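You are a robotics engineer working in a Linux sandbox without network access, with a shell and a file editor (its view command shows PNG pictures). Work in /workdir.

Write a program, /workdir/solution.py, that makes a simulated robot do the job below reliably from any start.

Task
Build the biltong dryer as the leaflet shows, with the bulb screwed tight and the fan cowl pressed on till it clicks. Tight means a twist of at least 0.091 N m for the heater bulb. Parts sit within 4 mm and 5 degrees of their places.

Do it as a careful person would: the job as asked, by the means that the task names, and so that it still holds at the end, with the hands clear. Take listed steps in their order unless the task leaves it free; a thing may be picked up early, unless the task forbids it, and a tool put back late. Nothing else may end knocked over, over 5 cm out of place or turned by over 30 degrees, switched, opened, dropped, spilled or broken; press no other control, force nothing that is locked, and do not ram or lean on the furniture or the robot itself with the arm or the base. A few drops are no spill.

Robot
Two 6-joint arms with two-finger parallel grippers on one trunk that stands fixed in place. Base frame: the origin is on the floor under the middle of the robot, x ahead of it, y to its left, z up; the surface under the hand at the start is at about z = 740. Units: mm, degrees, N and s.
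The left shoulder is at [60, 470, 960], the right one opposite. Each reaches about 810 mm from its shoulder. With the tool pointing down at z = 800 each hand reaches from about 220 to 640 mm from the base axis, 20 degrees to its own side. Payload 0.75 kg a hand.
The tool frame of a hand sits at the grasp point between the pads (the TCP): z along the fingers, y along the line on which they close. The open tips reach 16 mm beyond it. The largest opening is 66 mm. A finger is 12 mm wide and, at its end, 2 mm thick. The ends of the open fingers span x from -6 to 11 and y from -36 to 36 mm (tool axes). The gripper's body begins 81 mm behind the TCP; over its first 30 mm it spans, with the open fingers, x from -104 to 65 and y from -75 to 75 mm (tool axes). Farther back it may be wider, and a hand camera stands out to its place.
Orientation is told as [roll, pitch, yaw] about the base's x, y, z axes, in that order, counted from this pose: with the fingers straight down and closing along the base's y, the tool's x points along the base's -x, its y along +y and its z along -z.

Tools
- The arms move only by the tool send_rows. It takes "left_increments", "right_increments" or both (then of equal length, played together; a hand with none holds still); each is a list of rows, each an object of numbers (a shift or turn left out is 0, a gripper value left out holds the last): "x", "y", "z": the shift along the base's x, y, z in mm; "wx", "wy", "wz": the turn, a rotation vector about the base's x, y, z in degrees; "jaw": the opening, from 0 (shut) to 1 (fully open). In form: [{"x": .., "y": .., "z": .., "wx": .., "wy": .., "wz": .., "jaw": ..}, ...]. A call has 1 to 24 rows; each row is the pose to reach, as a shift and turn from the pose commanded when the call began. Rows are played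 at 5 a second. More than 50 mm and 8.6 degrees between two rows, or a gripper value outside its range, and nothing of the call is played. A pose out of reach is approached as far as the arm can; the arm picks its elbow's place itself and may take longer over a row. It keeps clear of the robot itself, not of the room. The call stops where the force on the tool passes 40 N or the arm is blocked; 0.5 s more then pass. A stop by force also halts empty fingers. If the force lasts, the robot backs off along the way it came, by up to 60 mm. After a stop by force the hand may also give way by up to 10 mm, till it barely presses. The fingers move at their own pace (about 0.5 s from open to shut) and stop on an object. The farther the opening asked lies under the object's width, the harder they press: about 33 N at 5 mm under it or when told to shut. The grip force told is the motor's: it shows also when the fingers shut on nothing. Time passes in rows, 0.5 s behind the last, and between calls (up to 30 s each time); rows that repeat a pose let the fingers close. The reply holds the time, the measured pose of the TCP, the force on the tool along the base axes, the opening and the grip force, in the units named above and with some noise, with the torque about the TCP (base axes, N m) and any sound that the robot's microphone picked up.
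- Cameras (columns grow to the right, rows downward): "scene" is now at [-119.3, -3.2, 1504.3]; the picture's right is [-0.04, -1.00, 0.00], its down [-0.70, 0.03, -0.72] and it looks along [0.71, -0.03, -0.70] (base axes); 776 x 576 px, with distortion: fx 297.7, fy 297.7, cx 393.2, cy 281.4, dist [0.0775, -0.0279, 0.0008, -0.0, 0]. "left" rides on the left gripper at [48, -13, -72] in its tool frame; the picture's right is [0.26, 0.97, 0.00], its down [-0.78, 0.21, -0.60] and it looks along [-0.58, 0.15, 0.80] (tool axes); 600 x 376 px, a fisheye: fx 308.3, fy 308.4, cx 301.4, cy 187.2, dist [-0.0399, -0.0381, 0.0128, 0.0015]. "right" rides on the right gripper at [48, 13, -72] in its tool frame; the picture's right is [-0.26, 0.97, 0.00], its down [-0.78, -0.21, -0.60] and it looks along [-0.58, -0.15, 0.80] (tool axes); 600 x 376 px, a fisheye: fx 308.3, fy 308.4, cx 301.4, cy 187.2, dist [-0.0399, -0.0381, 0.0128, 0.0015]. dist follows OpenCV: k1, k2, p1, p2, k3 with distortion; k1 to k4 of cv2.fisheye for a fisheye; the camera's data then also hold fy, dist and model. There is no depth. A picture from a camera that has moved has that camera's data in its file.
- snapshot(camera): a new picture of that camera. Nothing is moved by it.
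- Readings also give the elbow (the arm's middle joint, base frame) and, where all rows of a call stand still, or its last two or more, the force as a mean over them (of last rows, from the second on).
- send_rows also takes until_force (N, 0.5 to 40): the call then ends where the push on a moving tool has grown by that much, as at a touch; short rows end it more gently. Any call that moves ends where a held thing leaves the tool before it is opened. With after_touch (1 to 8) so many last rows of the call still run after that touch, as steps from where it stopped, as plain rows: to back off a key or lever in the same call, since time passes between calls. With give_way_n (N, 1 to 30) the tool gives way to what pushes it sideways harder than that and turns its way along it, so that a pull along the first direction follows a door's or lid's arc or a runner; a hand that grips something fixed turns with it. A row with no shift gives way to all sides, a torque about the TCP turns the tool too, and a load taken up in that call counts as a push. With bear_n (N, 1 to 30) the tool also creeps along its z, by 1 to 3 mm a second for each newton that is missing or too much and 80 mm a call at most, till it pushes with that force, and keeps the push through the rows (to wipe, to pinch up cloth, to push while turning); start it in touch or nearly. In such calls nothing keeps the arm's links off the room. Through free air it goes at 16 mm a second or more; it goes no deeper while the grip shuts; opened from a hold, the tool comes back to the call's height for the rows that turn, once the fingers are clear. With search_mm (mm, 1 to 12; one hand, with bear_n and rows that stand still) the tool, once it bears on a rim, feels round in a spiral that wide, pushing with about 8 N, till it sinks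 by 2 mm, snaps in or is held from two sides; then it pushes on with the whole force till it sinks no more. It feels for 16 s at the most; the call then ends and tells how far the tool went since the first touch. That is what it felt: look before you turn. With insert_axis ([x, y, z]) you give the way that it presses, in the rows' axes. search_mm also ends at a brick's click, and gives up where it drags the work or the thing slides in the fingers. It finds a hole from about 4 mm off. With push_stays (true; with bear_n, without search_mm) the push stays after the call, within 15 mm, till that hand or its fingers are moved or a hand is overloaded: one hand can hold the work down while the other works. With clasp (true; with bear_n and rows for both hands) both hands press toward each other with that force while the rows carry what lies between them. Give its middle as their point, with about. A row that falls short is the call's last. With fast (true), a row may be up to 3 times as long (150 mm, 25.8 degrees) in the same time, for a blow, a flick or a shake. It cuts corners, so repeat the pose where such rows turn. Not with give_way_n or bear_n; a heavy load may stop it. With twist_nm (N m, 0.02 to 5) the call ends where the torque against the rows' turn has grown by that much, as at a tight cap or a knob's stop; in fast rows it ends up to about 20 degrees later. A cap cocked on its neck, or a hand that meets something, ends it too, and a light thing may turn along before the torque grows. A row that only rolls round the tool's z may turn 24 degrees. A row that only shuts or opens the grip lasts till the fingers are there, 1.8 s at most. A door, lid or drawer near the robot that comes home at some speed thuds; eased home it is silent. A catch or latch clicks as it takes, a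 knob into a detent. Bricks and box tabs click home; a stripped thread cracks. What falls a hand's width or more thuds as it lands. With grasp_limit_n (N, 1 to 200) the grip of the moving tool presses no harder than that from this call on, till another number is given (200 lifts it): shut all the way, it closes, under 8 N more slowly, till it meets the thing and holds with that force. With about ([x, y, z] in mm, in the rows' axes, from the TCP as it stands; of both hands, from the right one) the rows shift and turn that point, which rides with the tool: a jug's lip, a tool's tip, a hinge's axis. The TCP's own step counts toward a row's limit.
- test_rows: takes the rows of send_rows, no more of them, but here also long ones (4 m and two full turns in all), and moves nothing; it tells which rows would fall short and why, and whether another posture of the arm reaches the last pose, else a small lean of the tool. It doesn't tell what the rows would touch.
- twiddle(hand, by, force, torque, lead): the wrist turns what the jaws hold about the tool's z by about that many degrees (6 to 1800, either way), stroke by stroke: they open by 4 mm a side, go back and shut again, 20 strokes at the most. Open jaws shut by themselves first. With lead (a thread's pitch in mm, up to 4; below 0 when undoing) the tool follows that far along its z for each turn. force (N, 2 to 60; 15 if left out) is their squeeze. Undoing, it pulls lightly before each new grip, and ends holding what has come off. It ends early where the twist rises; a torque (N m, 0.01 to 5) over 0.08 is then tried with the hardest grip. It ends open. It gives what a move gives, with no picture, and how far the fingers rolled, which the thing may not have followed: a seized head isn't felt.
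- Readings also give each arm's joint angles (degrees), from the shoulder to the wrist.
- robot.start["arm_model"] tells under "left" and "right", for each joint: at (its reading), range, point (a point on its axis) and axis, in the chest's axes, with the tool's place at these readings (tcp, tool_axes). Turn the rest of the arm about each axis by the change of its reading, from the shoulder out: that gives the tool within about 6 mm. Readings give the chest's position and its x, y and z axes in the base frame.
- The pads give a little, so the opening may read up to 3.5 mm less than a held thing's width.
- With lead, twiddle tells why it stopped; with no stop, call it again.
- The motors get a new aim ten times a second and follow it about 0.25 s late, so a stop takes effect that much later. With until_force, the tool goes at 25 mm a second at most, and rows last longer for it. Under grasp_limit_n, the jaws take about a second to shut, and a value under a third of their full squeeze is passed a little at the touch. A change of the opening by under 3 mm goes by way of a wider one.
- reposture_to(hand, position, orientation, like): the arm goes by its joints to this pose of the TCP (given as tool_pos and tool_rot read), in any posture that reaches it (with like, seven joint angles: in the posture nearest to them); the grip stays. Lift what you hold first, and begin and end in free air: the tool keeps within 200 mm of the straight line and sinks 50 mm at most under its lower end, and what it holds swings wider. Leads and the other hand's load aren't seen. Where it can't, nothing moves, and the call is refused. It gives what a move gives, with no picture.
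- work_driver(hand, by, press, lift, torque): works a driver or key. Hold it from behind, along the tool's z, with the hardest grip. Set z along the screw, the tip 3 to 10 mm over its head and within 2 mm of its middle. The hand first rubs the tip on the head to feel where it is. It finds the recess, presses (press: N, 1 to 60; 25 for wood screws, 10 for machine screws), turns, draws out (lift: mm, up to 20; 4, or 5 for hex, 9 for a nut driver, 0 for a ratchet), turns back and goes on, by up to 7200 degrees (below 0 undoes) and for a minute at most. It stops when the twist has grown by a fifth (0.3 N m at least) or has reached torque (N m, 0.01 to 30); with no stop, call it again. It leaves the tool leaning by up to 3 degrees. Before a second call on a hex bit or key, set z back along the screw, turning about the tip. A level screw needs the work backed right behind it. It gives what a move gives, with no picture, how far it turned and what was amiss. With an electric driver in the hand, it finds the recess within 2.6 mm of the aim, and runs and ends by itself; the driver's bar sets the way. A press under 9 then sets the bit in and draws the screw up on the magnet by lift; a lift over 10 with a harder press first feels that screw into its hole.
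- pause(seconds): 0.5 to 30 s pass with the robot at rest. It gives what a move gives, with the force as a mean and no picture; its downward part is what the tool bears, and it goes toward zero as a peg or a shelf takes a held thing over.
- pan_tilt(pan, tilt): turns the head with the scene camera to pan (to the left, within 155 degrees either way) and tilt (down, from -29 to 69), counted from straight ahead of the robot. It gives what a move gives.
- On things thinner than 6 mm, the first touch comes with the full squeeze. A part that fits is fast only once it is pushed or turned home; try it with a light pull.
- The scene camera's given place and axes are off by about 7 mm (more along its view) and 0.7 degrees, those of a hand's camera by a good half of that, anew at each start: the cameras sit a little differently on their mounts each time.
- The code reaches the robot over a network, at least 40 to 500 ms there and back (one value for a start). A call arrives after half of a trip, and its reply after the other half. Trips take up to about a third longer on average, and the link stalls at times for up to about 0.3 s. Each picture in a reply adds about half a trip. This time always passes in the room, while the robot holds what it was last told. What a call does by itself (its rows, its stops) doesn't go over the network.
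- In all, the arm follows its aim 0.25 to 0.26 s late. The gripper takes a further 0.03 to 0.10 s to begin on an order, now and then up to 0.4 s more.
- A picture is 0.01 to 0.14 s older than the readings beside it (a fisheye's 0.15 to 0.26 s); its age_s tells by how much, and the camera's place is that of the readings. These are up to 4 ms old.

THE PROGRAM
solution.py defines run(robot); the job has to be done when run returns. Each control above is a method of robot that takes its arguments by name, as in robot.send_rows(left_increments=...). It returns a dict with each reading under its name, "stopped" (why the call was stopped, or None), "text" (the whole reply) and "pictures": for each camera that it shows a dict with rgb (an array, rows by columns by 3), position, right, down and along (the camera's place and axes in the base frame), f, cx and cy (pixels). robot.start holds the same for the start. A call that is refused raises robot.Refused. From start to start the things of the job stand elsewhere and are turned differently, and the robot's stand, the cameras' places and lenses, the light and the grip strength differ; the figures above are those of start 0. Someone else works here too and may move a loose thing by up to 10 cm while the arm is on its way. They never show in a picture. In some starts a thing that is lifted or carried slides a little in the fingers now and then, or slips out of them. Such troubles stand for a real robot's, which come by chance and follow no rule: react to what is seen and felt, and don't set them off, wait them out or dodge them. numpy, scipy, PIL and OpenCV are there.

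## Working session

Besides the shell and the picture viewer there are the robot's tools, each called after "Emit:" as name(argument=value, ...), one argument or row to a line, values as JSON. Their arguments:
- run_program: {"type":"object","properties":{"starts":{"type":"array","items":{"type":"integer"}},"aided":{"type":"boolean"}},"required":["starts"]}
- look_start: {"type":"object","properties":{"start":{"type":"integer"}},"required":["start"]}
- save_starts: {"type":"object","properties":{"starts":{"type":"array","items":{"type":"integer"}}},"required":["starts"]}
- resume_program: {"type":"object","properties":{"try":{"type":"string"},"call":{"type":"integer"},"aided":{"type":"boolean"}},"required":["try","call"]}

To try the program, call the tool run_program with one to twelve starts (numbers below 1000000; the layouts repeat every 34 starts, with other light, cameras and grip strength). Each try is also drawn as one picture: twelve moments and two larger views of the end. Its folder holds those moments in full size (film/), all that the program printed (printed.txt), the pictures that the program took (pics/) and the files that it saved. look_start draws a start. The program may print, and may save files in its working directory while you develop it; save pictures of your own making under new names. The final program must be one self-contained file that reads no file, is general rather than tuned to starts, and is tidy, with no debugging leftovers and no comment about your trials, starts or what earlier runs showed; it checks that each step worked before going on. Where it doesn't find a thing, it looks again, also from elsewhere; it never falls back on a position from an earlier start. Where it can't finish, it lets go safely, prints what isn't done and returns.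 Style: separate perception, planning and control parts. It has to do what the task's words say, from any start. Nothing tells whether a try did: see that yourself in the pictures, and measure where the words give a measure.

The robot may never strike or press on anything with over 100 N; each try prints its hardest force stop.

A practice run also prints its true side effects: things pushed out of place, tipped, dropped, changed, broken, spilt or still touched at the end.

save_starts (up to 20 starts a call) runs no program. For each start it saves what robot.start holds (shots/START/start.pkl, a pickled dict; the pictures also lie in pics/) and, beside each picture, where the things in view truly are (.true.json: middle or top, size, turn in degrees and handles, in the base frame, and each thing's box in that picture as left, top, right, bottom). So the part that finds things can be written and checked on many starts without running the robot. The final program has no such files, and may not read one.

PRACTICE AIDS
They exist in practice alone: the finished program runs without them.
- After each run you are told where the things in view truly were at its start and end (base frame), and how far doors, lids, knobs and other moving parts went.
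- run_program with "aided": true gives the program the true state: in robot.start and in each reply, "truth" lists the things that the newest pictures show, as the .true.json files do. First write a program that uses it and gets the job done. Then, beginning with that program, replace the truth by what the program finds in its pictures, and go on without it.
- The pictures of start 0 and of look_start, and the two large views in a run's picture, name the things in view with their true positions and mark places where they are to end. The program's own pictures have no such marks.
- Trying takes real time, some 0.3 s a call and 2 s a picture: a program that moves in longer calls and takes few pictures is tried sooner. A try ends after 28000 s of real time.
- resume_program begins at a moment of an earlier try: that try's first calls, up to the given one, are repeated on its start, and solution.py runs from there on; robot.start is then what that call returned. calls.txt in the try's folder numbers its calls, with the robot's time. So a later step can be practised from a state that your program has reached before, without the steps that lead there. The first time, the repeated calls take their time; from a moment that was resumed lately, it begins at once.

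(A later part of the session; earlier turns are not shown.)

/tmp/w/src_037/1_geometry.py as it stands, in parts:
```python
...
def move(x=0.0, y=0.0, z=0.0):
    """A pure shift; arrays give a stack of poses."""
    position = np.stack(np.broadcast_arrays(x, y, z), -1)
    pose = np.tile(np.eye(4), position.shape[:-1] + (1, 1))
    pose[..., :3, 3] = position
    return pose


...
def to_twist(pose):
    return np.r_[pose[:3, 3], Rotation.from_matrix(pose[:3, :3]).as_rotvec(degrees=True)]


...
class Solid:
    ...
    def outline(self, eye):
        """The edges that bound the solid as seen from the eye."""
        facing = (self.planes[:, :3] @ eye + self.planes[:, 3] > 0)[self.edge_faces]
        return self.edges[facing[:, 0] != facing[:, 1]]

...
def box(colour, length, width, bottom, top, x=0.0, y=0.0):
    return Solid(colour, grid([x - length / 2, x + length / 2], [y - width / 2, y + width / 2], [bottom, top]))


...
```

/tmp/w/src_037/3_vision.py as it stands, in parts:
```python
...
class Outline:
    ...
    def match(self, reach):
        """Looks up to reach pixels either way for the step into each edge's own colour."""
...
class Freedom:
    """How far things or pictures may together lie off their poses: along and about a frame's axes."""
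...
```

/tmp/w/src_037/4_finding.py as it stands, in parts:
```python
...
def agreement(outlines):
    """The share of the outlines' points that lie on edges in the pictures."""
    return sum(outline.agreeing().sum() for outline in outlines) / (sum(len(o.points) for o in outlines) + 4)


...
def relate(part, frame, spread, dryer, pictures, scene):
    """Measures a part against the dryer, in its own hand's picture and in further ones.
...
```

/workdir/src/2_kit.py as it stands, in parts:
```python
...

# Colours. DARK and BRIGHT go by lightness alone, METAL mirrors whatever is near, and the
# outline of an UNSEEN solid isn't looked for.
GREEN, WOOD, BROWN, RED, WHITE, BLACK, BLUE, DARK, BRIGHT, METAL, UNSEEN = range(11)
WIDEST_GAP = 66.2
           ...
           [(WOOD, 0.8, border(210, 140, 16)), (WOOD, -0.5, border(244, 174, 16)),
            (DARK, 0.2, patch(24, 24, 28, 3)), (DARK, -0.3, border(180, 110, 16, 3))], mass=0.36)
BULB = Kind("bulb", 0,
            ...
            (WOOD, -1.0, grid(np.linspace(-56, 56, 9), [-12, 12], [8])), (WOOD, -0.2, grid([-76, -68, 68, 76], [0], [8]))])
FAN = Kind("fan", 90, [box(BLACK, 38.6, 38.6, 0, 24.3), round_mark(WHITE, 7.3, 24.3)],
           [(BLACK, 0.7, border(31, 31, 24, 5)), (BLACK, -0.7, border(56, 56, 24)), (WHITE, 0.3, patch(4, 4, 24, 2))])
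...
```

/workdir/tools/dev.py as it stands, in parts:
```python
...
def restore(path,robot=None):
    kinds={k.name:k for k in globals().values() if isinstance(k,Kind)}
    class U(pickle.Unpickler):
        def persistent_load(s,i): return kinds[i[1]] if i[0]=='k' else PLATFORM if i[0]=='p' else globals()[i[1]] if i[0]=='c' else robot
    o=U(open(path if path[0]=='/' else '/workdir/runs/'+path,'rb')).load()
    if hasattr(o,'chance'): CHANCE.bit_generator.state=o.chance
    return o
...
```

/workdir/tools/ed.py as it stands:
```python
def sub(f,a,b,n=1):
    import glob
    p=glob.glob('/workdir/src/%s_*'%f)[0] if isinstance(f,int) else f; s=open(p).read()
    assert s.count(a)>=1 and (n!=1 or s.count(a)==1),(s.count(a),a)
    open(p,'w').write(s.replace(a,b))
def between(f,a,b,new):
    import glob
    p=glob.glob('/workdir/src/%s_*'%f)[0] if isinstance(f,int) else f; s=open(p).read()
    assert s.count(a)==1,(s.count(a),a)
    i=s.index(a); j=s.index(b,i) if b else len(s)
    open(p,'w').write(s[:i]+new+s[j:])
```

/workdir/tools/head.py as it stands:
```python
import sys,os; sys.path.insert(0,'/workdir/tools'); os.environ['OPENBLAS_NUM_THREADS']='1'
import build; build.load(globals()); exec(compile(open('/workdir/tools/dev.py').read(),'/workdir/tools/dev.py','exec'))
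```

View /workdir/view/a.png

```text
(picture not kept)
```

```bash
cd /workdir; sed -n 1,52p src/3_vision.py
```

```text
# ======================================================================================
# Perception: pictures, colours, and fitting shapes to them
# ======================================================================================

TABLE_RGB = np.array([106.0, 135.0, 119.0])
# Each colour as a path from lit to shaded through (log red/green, log blue/green, log lightness).
COLOUR_PATHS = {
    GREEN: [(-0.21, -0.10, 5.2), (-0.23, -0.20, 4.1), (-0.18, -0.18, 3.6)],
    WOOD: [(0.07, -0.19, 5.45), (0.17, -0.42, 5.15), (0.29, -0.62, 4.5), (0.28, -0.70, 3.9)],
    BROWN: [(0.27, -0.24, 5.0), (0.38, -0.33, 4.3), (0.45, -0.35, 3.5)],
    RED: [(0.65, -0.02, 5.0), (1.10, -0.10, 4.4), (1.30, -0.15, 3.6)],
    WHITE: [(0.0, 0.0, 5.6), (0.02, -0.07, 5.2), (0.0, -0.04, 4.9)],
    BLACK: [(-0.02, 0.02, 4.3), (0.02, -0.04, 2.2)],
    BLUE: [(-0.11, 0.03, 5.3), (-0.14, 0.02, 4.9)],
}


def colour_table():
    """How much each of 64 x 64 x 64 balanced RGB values looks like each colour, from 0 to 1."""
    rgb = grid(*[np.arange(2, 256, 4)] * 3).astype(np.float32)
    logs = np.log(rgb + 8)
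    scale = np.array([0.055, 0.075, 0.35], np.float32)
    feature = np.c_[logs[:, 0] - logs[:, 1], logs[:, 2] - logs[:, 1], np.log(rgb.mean(1) + 8)] / scale
    gaps = np.full((len(COLOUR_PATHS), len(rgb)), np.inf, np.float32)
    for colour, path in COLOUR_PATHS.items():
        for a, b in itertools.pairwise(np.float32(path) / scale):
            along = np.clip((feature - a) @ (b - a) / np.sum((b - a) ** 2), 0, 1)
            gaps[colour] = np.minimum(gaps[colour], norm(feature - a - along[:, None] * (b - a), axis=1))
    odds = np.exp(-1.5 * (gaps - gaps.min(0)))
    dark = np.clip((170 - rgb.mean(1)) / 110, 0, 1)
    bright = np.clip((rgb.min(1) - 115) / 100, 0, 1)
    return np.vstack([odds / odds.sum(0), dark, bright, 0 * dark]).astype(np.float16).reshape(-1, 64, 64, 64)


COLOUR_TABLE = colour_table()


def likeness(colour, rgb):
    cell = np.clip(rgb, 0, 255).astype(np.uint8) >> 2
    return COLOUR_TABLE[colour, cell[..., 0], cell[..., 1], cell[..., 2]].astype(np.float32)


def camera_pose(data):
    """The camera's pose as the robot gives it."""
    u, _, v = np.linalg.svd(np.array([data["right"], data["down"], data["along"]]).T)
    pose = move(*data["position"])
    pose[:3, :3] = u @ v
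    return pose
```

```bash
cd /workdir; cat > /tmp/w/e1.py <<'E'
exec(open('/workdir/tools/ed.py').read())
sub(2,"""# Colours. DARK and BRIGHT go by lightness alone, METAL mirrors whatever is near, and the
# outline of an UNSEEN solid isn't looked for.
GREEN, WOOD, BROWN, RED, WHITE, BLACK, BLUE, DARK, BRIGHT, METAL, UNSEEN = range(11)""","""# Colours. DARK and BRIGHT go by lightness alone, GLOSSY is a black that glare can turn pale,
# METAL mirrors whatever is near, and the outline of an UNSEEN solid isn't looked for.
GREEN, WOOD, BROWN, RED, WHITE, BLACK, BLUE, DARK, BRIGHT, GLOSSY, METAL, UNSEEN = range(12)""")
sub(2,'[box(BLACK, 38.6, 38.6, 0, 24.3)','[box(GLOSSY, 38.6, 38.6, 0, 24.3)')
sub(2,'mass=0.36','mass=0.24')
sub(3,"""    odds = np.exp(-1.5 * (gaps - gaps.min(0)))
""","""    odds = np.exp(-1.5 * (gaps - gaps.min(0)))
    shares = odds / odds.sum(0)
    glossy = shares[BLACK] + 0.35 * (shares[WHITE] + shares[BLUE])
""")
sub(3,"[odds / odds.sum(0), dark, bright, 0 * dark]","[shares, dark, bright, glossy, 0 * dark]")
E
grep -n "Solid\b" src/1_geometry.py | head -3; python /tmp/w/e1.py; cat > /tmp/w/pt.py <<'E'
import os; os.environ['STDOUT']='1'
exec(open('/workdir/tools/head.py').read())
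import glob
for f in sorted(glob.glob('/tmp/w/d/037_start3[57]/*relate*')):
    a=restore(f)
    if a[0].kind is FAN:
        p=a[0].pose; r=relate(*a); print(f[9:],r[1:],to_twist(inv(a[3][0].pose@PLACES[FAN][0])@a[0].pose).round(1))
def pt(posts,pictures,scene,reaches):
    upright = [post.pose for post in posts]
    freedoms = [Freedom([post], post.pose @ move(z=8), ROCKING) for post in posts]
    outlines = fit(pictures, posts, freedoms, scene, reaches)
    tops = np.array([(inv(u)@post.pose @ move(z=POST.height))[:2, 3] for post,u in zip(posts,upright)])
    q = [agreement([outline for outline in outlines if outline.thing is post]) for post in posts]
    for post, pose in zip(posts, upright): post.pose = pose
    return ' '.join('%4.1f %4.1f q%2d'%(*t,100*x) for t,x in zip(tops,q))
for f in sorted(glob.glob('/tmp/w/d/037_start38/*post_tops*'))[:22]:
    posts,pics,scene=restore(f)
    s2=[t for t in scene if t.kind is not PANE]
    print(f[21:25],pt(posts,pics,scene,(12,8,5,3,2,2)),'|',pt(posts,pics,scene,(4,3,2,2)),'|',pt(posts,pics,s2,(12,8,5,3,2,2)),'|',pt(posts,pics,s2,(4,3,2,2)))
E
python /tmp/w/pt.py; grep -E "SPAN|TAKE (mesh|not)|INSERTED|TROUBLE" runs/037_start38/log.txt | awk '/TAKE mesh/{f=1} f' | head -32 | cut -c1-60 | paste - - 
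```

```text
154:class Solid:
204:    return Solid(colour, grid([x - length / 2, x + length / 2], [y - width / 2, y + width / 2], [bottom, top]))
214:    return Solid(colour, np.vstack([circle(radius, z) for radius, z in profile]) + [x, y, 0], rounded=True)
037_start35/0722_relate_sight.pkl (np.float64(0.6255506607929515), np.float64(0.7912087912087912)) [-1.9  1.7 32.   0.1 -0.3  0.3]
037_start35/0725_relate_sight.pkl (np.float64(0.6637931034482759), np.float64(0.6877323420074349)) [ -4.7  -3.7  26.3 -10.5  11.2   0.1]
037_start35/0728_relate_sight.pkl (np.float64(0.5720524017467249), np.float64(0.6410256410256411)) [  0.4   0.2  13.4 -10.3   9.1   0.3]
037_start35/0735_relate_check.pkl (np.float64(0.6348314606741573), np.float64(0.7121771217712177)) [-0.2 -0.5  1.3  0.   1.1 -0.7]
037_start37/0629_relate_sight.pkl (np.float64(0.7282229965156795), np.float64(0.902834008097166)) [-2.6  2.8 34.8 -0.8  1.  -0.8]
037_start37/0632_relate_sight.pkl (np.float64(0.7272727272727273), np.float64(0.7489878542510121)) [  4.3   4.1  25.3   9.1 -10.4  -0. ]
037_start37/0635_relate_sight.pkl (np.float64(0.6692913385826772), np.float64(0.6640625)) [ -0.5  -0.5  13.8   9.9 -11.1  -0.1]
037_start37/0642_relate_check.pkl (np.float64(0.6243654822335025), np.float64(0.7565543071161048)) [ 2.8  1.1  2.5  0.6 -4.3  0.3]
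0235 -0.1  0.4 q85 -0.0  0.0 q76 | -0.1  0.4 q85 -0.1 -0.0 q76 | -0.1  0.4 q85 -0.0  0.0 q76 | -0.1  0.4 q85 -0.1 -0.0 q76
0242 -1.3 -1.1 q84 -0.0  0.0 q77 | -1.1 -0.8 q85 -0.0  0.0 q77 | -1.3 -1.1 q84 -0.0  0.0 q77 | -1.1 -0.8 q85 -0.0  0.0 q77
0268  0.1  0.5 q86 -0.0 -0.0 q78 |  0.3  0.7 q85 -0.0 -0.1 q79 |  0.1  0.5 q86 -0.0 -0.0 q78 |  0.3  0.7 q85 -0.0 -0.1 q79
0274 -0.0 -0.3 q84  0.4  0.3 q81 |  0.0 -0.2 q84  0.4  0.4 q80 | -0.0 -0.3 q84  0.4  0.3 q81 |  0.0 -0.2 q84  0.4  0.4 q80
0299  0.8  1.9 q58  0.0  0.1 q70 |  0.4  0.5 q56  0.0  0.1 q71 |  2.2  4.4 q38  0.0  0.1 q70 | -0.2  1.5 q51 -0.0  0.1 q70
0308  5.3  8.5 q28 -0.2  0.2 q65 |  1.1 -0.9 q51 -0.2  0.2 q65 |  0.9 -1.2 q44 -0.2  0.1 q53 |  1.0 -1.3 q45 -0.2  0.1 q53
0313  6.6  5.4 q28 -0.2 -0.2 q67 |  1.0 -0.3 q50 -0.2 -0.2 q67 |  1.3 -1.3 q42 -0.1 -0.3 q54 |  1.2 -1.3 q44 -0.2 -0.3 q54
0316  5.2  8.3 q27 -0.2  0.1 q51 |  0.6 -0.3 q45 -0.2  0.1 q51 |  0.8 -1.5 q45 -0.1  0.1 q41 |  1.1 -1.5 q41 -0.1  0.1 q44
0327  0.8  0.0 q52 -0.2  0.1 q71 |  0.7 -0.1 q48 -0.2  0.1 q71 |  0.9 -0.4 q51 -0.2  0.1 q67 |  0.9 -0.4 q50 -0.2  0.1 q66
0333  8.2  7.8 q34 -0.3  0.1 q73 |  1.1 -0.7 q45 -0.3  0.2 q72 |  0.7 -0.6 q41 -0.2  0.1 q52 |  0.8 -0.6 q43 -0.2  0.0 q52
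0337  5.8  8.8 q32 -0.3  0.2 q70 |  0.9 -0.5 q45 -0.3  0.2 q70 |  0.7 -0.9 q42 -0.3  0.1 q53 |  0.9 -0.8 q44 -0.3  0.1 q51
0340 10.4  4.3 q29 -0.2  0.0 q61 |  0.8 -0.2 q44 -0.2  0.0 q59 |  0.7 -1.2 q42 -0.2 -0.0 q52 |  0.8 -1.3 q45 -0.2 -0.0 q54
0347  0.6 -0.3 q49 -0.2 -0.1 q59 |  0.2  0.3 q47 -0.2 -0.1 q59 |  0.5 -0.2 q51 -0.2 -0.1 q58 |  0.4  0.2 q48 -0.2 -0.1 q58
0353  7.0  5.6 q34 -0.2  0.0 q73 |  0.4  0.3 q51 -0.2  0.0 q74 |  1.0 -0.8 q45 -0.1 -0.1 q59 |  0.8 -0.8 q45 -0.1 -0.1 q59
0356  7.2  7.3 q29 -0.2 -0.1 q59 |  0.8 -0.1 q44 -0.2 -0.1 q58 |  0.7 -1.0 q42 -0.1 -0.1 q48 |  0.9 -1.0 q44 -0.1 -0.1 q49
0362  7.2  5.2 q28 -0.2 -0.1 q67 |  0.8 -0.2 q48 -0.2 -0.0 q67 |  1.4 -1.8 q46 -0.1 -0.0 q53 |  0.9 -1.7 q47 -0.1 -0.0 q53
0373  0.0 -0.3 q51 -0.2  0.0 q72 | -0.2 -0.1 q51 -0.2  0.0 q72 | -0.1 -0.2 q50 -0.2  0.0 q73 | -0.2 -0.1 q51 -0.2  0.0 q71
0384 -0.1  0.2 q46  0.0  0.1 q65 | -0.1  0.2 q47 -0.0  0.1 q66 |  0.6 -0.9 q42  0.1 -0.1 q55 |  0.4 -0.9 q43  0.1 -0.1 q57
0409  0.0 -0.2 q76 -0.4 -0.2 q40 |  0.0 -0.2 q76 -0.5  0.2 q40 |  0.1 -0.5 q64 -0.5  0.1 q34 | -0.0 -0.5 q64 -1.1  0.7 q35
0416 -2.4  0.3 q62  0.6 -3.3 q36 | -1.5  0.3 q50 -1.0 -0.5 q33 | -0.0 -5.3 q47 -0.1 -3.4 q38 |  0.1 -5.1 q46 -0.5 -1.7 q33
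0420 -3.4  0.2 q62 -0.6 -0.8 q46 | -3.0 -0.1 q64  0.1 -1.4 q46 |  0.6 -5.8 q48 -0.6 -1.4 q39 |  0.4 -5.8 q48 -1.2 -0.0 q35
0425 -3.4 -0.3 q57  0.5 -2.0 q27 | -3.4 -0.2 q58 -0.3 -1.5 q46 |  0.1 -6.2 q47 -1.6 -0.9 q41 |  0.1 -6.0 q45 -1.1 -2.3 q40
TAKE mesh panel [501.4 328.4 836.1] yaw -96.3 lean 0.1 [] le	  SPAN [-110.4   -0. ]
  SPAN [-108.9   -1.2]	INSERTED [ 0.1 -0.1 -0.2  0.2 -0.2  0.1]
TAKE mesh panel [461.7 332.8 836. ] yaw -96.3 lean 0.1 [] le	  SPAN [110.5  -0.1]
  SPAN [109.4   0.4]	INSERTED [ 1.7 -0.   0.2 -0.  -0.2 -0. ]
TAKE notched pane [541.2 324.  836.1] yaw -96.3 lean 0.1 [] 	  SPAN [-179.2    1.7]
  SPAN [-174.5    8.3]	  SPAN [-173.3    5.6]
  SPAN [-174.6    8.1]	  SPAN [-179.   -0.]
  SPAN [-171.5    7.7]	  SPAN [-173.9    8.6]
  SPAN [-169.3    4.3]	  SPAN [-179.3   -0.2]
  SPAN [-172.8    5.6]	  SPAN [-172.6    7.3]
  SPAN [-172.6    5.2]	TROUBLE the notched pane doesn't go in
  SPAN [-179.8   -0.4]	  SPAN [-180.1    0.1]
INSERTED [-1.3  1.5  0.2 -0.1  0.1  0. ]	TAKE notched pane [581.  319.6 836.1] yaw -96.3 lean 0.1 [] 
  SPAN [-180.4    0. ]	  SPAN [-176.9   -3.6]
  SPAN [-177.2   -1. ]	  SPAN [-176.1   -1.7]
  SPAN [-179.5   -0.8]	  SPAN [-177.3   -1.7]
```

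```bash
cd /workdir; for s in 38 44; do echo == $s; awk '/TAKE lid/{f=1} f' runs/037_start$s/log.txt | grep -B7 -A1 'TROUBLE the lid slipped' | cut -c1-170;  awk '/TAKE lid/{f=1} f' runs/037_start$s/log.txt | grep -E 'TAKE|relate lid|slipped' | sed 's/lid:.*) (\(.*\)) (/(/' | cut -c1-90 | tr '\n' ';'; done
```

```text
== 38
#721 send l 3 cpu0.0 t1858.7 [330.5, 313.2, 780.2] F [0.8, 1.2, -2.8] gap 66.1   
#722 send l 3 cpu0.0 t1860.3 [330.1, 313.7, 780.4] F [-1.3, 0.4, -2.2] gap 66.1   
#723 send l 3 cpu0.0 t1861.8 [330.1, 313.4, 780.2] F [-1.4, 0.7, -2.2] gap 66.1   
  settled [-0.4  1.3 -2.   0.3  0.2 -0. ]
#724 send l 2 cpu0.0 t1863.4 [330.1, 313.6, 780.3] F [3.7, -3.4, -0.5] gap 49.4   
#725 send l 13 cpu0.0 t1867.3 [331.4, 311.6, 814.3] F [5.4, -5.4, -2.3] gap 49.4   
#726 send l 16 cpu0.1 t1869.9 [337.8, 305.8, 942.7] F [1.4, 0.1, 5.3] gap 0.0  stopped in row 7 (left hand): the held thing left the tool; CM 
TROUBLE the lid slipped out of the fingers
#727 repo l 0 cpu0.0 t1871.2 [338.8, 306.5, 943.9] F [-2.6, 4.7, -6.7] gap 0.0   
--
#740 send l 2 cpu0.0 t1911.9 [333.9, 293.5, 812.7] F [-0.7, 0.5, -2.0] gap 66.2   
#741 send l 10 cpu0.0 t1915.0 [333.9, 305.9, 779.2] F [-1.7, 2.5, -3.4] gap 66.2   
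  settled [ 0.1 -0.4 -1.  -0.1  0.1  0.1]
#742 send l 2 cpu0.0 t1916.7 [334.0, 305.8, 779.3] F [0.5, 0.2, -0.1] gap 49.6   
#743 send l 13 cpu0.0 t1920.3 [336.1, 304.5, 813.0] F [5.7, -4.7, -2.1] gap 49.6   
#744 send l 18 cpu0.1 t1925.0 [348.9, 200.3, 1045.6] F [-9.9, 11.1, -6.7] gap 49.3   
#745 send l 18 cpu0.0 t1929.5 [386.7, 72.9, 1006.2] F [-1.0, 1.9, -0.6] gap 0.2  stopped in row 17 (left hand): the held thing left the tool; CM 
TROUBLE the lid slipped out of the fingers
#746 repo l 0 cpu0.0 t1930.8 [388.2, 71.7, 1008.4] F [-2.8, 4.2, -5.8] gap 0.2   
TAKE lid [335.2 312.  754. ] yaw 88.7 lean 0.0 [0.77 0.73] left tilt 22 roll 0;  relate (0 0 -0.2 -0.2 0 0.1);  relate (0 0 0 0 0 0);  relate (0 0 0 0 0 0);  relate (0 0 0 0 0 0);  relate (0 0 0 0 0 0);  relate (0 0 0 0 0 0);  relate (-0.2 0 -0.1 -0.2 3.5 -0.1);  relate (-0.1 0 0 0 1.2 0.1);  relate (-0.2 0 -0.1 -0.1 3.6 0);  relate (-0.2 0 0 -0.1 3.6 0);TAKE lid [334.6 311.1 752.8] yaw 88.8 lean 0.1 [0.77 0.73] left tilt 22 roll 0;TROUBLE the lid slipped out of the fingers;TAKE lid [339.6 303.6 754.1] yaw 88.1 lean 0.3 [0.89 0.91] left tilt 22 roll 0;TROUBLE the lid slipped out of the fingers;== 44
  refine lid:0.96(249) (0 0.6 0.3 -0.1 -0.2 0.1)
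#694 send l 2 cpu0.0 t1360.7 [359.1, 307.8, 809.3] F [-6.1, 5.3, -0.6] gap 66.0   
#695 send l 10 cpu0.0 t1363.3 [359.2, 320.7, 773.4] F [2.7, -2.4, -1.8] gap 66.0   
  settled [-0.4  0.5  1.1 -0.  -0.2  0.1]
#696 send l 2 cpu0.0 t1364.5 [359.5, 320.8, 773.5] F [1.9, -1.1, 0.1] gap 49.5   
#697 send l 11 cpu0.0 t1367.3 [361.0, 320.8, 804.5] F [7.3, -5.2, -4.0] gap 49.5   
#698 send l 19 cpu0.2 t1370.4 [340.7, 335.8, 939.9] F [7.8, -5.3, 2.0] gap 0.0  stopped in row 12 (left hand): the held thing left the tool; CM ['heard: thud']
TROUBLE the lid slipped out of the fingers
#699 repo l 0 cpu0.0 t1371.3 [341.3, 336.9, 941.0] F [-1.9, 1.0, -5.0] gap 0.0   
TAKE lid [353.5 333.8 754.1] yaw -84.3 lean 0.1 [0.8  0.95] left tilt 22 roll 0;  relate (0 0 -0.2 -0.2 0 -0.1);  relate (0 0 0 0 0 0);  relate (0 0 0 0.1 -1.4 0);  relate (0.1 0 -0.1 0.1 -3.4 0);  relate (0 0 0 0.1 -1.5 0);  relate (0 0 0 0 0 0);  relate (0 0 -0.1 0 -0.1 0);  relate (0 0 0 0 0.1 0);  relate (0 0 -0.1 0.4 0.4 0.1);  relate (0 0 0 0.1 0.2 0);  relate (0 0 0 0 0 0);  relate (0 0 0 0 0 0);  relate (0 0 0 0.1 -1.1 0.1);  relate (0.1 0 -0.1 0.2 -1.3 0.1);  relate (0.1 0 -0.1 0.1 -1.3 0.1);  relate (0 0 0 0 0.2 0);  relate (-4.4 0 7.3 -1 0.1 -0.4);  relate (0 0 0 -0.1 -0.1 -0.1);  relate (0 0 0 0 0 0);  relate (0 0 0 0 0 0);  relate (0 0 0 0 -0.1 0);  relate (0 0 0 0 0 0);  relate (0.2 0 0.2 0 -2.2 0);  relate (0 0 0.1 0 -0.3 0);  relate (0.1 0 0 0 -0.1 0);  relate (0 0 0 0 0 0);  relate (0.2 0 0 0.4 -1.2 0.2);  relate (0.2 0.1 -0.1 0.7 -1.2 0.4);  relate (0 0 0 0 0 0);TAKE lid [355.9 330.5 753.7] yaw -83.8 lean 0.2 [0.8  0.95] left tilt 22 roll 0;TROUBLE the lid slipped out of the fingers;TAKE lid [327.7 365.7 754.4] yaw -89.4 lean 0.2 [0.87 0.92] left tilt 29 roll 0;  relate (0 0 -0.2 -0.2 0.2 -0.2);  relate (0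 0 0 0 -0.1 0);  relate (0 0 0 0.3 -0.8 0.1);  relate (0 0 0 0.1 -0.4 0.1);  relate (0 0 -0.1 0.1 -0.7 0);  relate (0 0 0 0 0 0);  relate (0 0 0.1 0 0 0);  relate (0 0 0 0 0 0);  relate (0 0 0 0 0 0);  relate (0 0 0 0 0 0);  relate (0 0 0 0 0 0);  relate (0 0 0 0.2 -1.2 0);  relate (0.2 0 -0.4 1 -1.4 0.5);  relate (0 0 0.1 0 -0.8 0.1);  relate (0 0 0 0 -0.1 0);  relate (0 0 0 0 0 0);  relate (0 0 0 0 0 0);  relate (0 0 0 0 0.1 0);  relate (0.1 0 0 -0.2 -1.3 0);  relate (0.1 0 0 -0.2 -1.3 0);  relate (0 0 0 0 0 0);  relate (0.1 0 0 0 -1 0);  relate (0.1 0 0 0 -1.1 0.1);  relate (0 0 0.1 0 0.1 0);  relate (0 0 -0.1 0 -0.6 -0.1);TAKE lid [329.3 363.5 753.9] yaw -89.4 lean 0.2 [0.87 0.92] left tilt 29 roll 0;  relate (0.4 0 0.1 0.1 0.1 0.1);  relate (-0.1 0 0.1 0 0 0);  relate (0 0 0 0 -0.7 0);  relate (0.1 0 -0.1 0.1 -3.4 0);  relate (0.1 0 -0.1 0.1 -3.5 0);  relate (0 0 0 0 0.1 0);  relate (0 0 0 0.1 -0.7 0);  relate (0 0 -0.1 0.3 -1 0);  relate (0.1 0 0 0.2 -2.7 0);  relate (0 0 0 0 -0.1 0);  relate (0 0 0 0 0.1 0);  relate (0 0 0 0 0 0);  relate (0 0 0 0 0 0);
```

```bash
cd /workdir; python - <<'E'
import re,glob
for f in sorted(glob.glob('runs/03[0-9]_*/log.txt')+glob.glob('runs/02[6-9]_*/log.txt')):
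    out=[];n=0
    for l in open(f):
        if l.startswith('TAKE'): n+=1
        if 'slipped' in l and l.startswith('TROUBLE'): out.append('OUT '+l.split()[2])
        m=re.match(r'  (relate|put_down) (\w+)',l)
        if m:
            v=[float(x) for x in re.findall(r'\(([^()]*)\)$',l.strip())[0].split()]
            if (v[0]**2+v[2]**2)**.5>4.5: out.append('%s(%.0f,%.0f)'%(m[2],v[0],v[2]))
    if n>2: print(f[5:-8],n,*out)
E
```

```text
Traceback (most recent call last):
  File "<stdin>", line 9, in <module>
IndexError: list index out of range
```

```bash
cd /workdir; cat > tools/slides.py <<'E'
import re,glob,sys
for f in sorted(glob.glob('runs/%s_*/log.txt'%sys.argv[1])):
    out=[];n=0
    for l in open(f):
        if l.startswith('TAKE'): n+=1
        if 'slipped' in l and l.startswith('TROUBLE'): out.append('OUT '+l.split()[2])
        m=re.match(r'  (relate|put_down) (\w+)',l); g=re.findall(r'\(([^()]*)\)$',l.strip())
        if m and g:
            v=[float(x) for x in g[0].split()]
            if (v[0]**2+v[2]**2)**.5>4.5: out.append('%s(%.0f,%.0f)'%(m[2],v[0],v[2]))
    if n>2: print(f[5:-8],n,*out)
E
python tools/slides.py '03?'
```

```text
035_start1 11 shiel(-3,4)
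036_start25 3 OUT post
036_start26 9
036_start29 3 rod(4,-3)
036_start30 3 OUT base
037_start34 8 cowl(1,5)
037_start35 20 OUT base notch(-3,5) notch(2,6) rod(-3,4)
037_start37 21 OUT base
037_start38 18 rod(5,1) OUT lid OUT lid
037_start39 11 rod(5,-3) OUT base OUT base OUT base
037_start42 19 rod(4,-3) OUT base
037_start43 21
037_start44 19 OUT base notch(-3,5) lid(-4,7) OUT lid
038_start35 4
038_start39 3 rod(5,-3)
038_start42 4
039_start34 7
039_start35 6 OUT base
039_start39 7 OUT base rod(5,-3) OUT base OUT base
```

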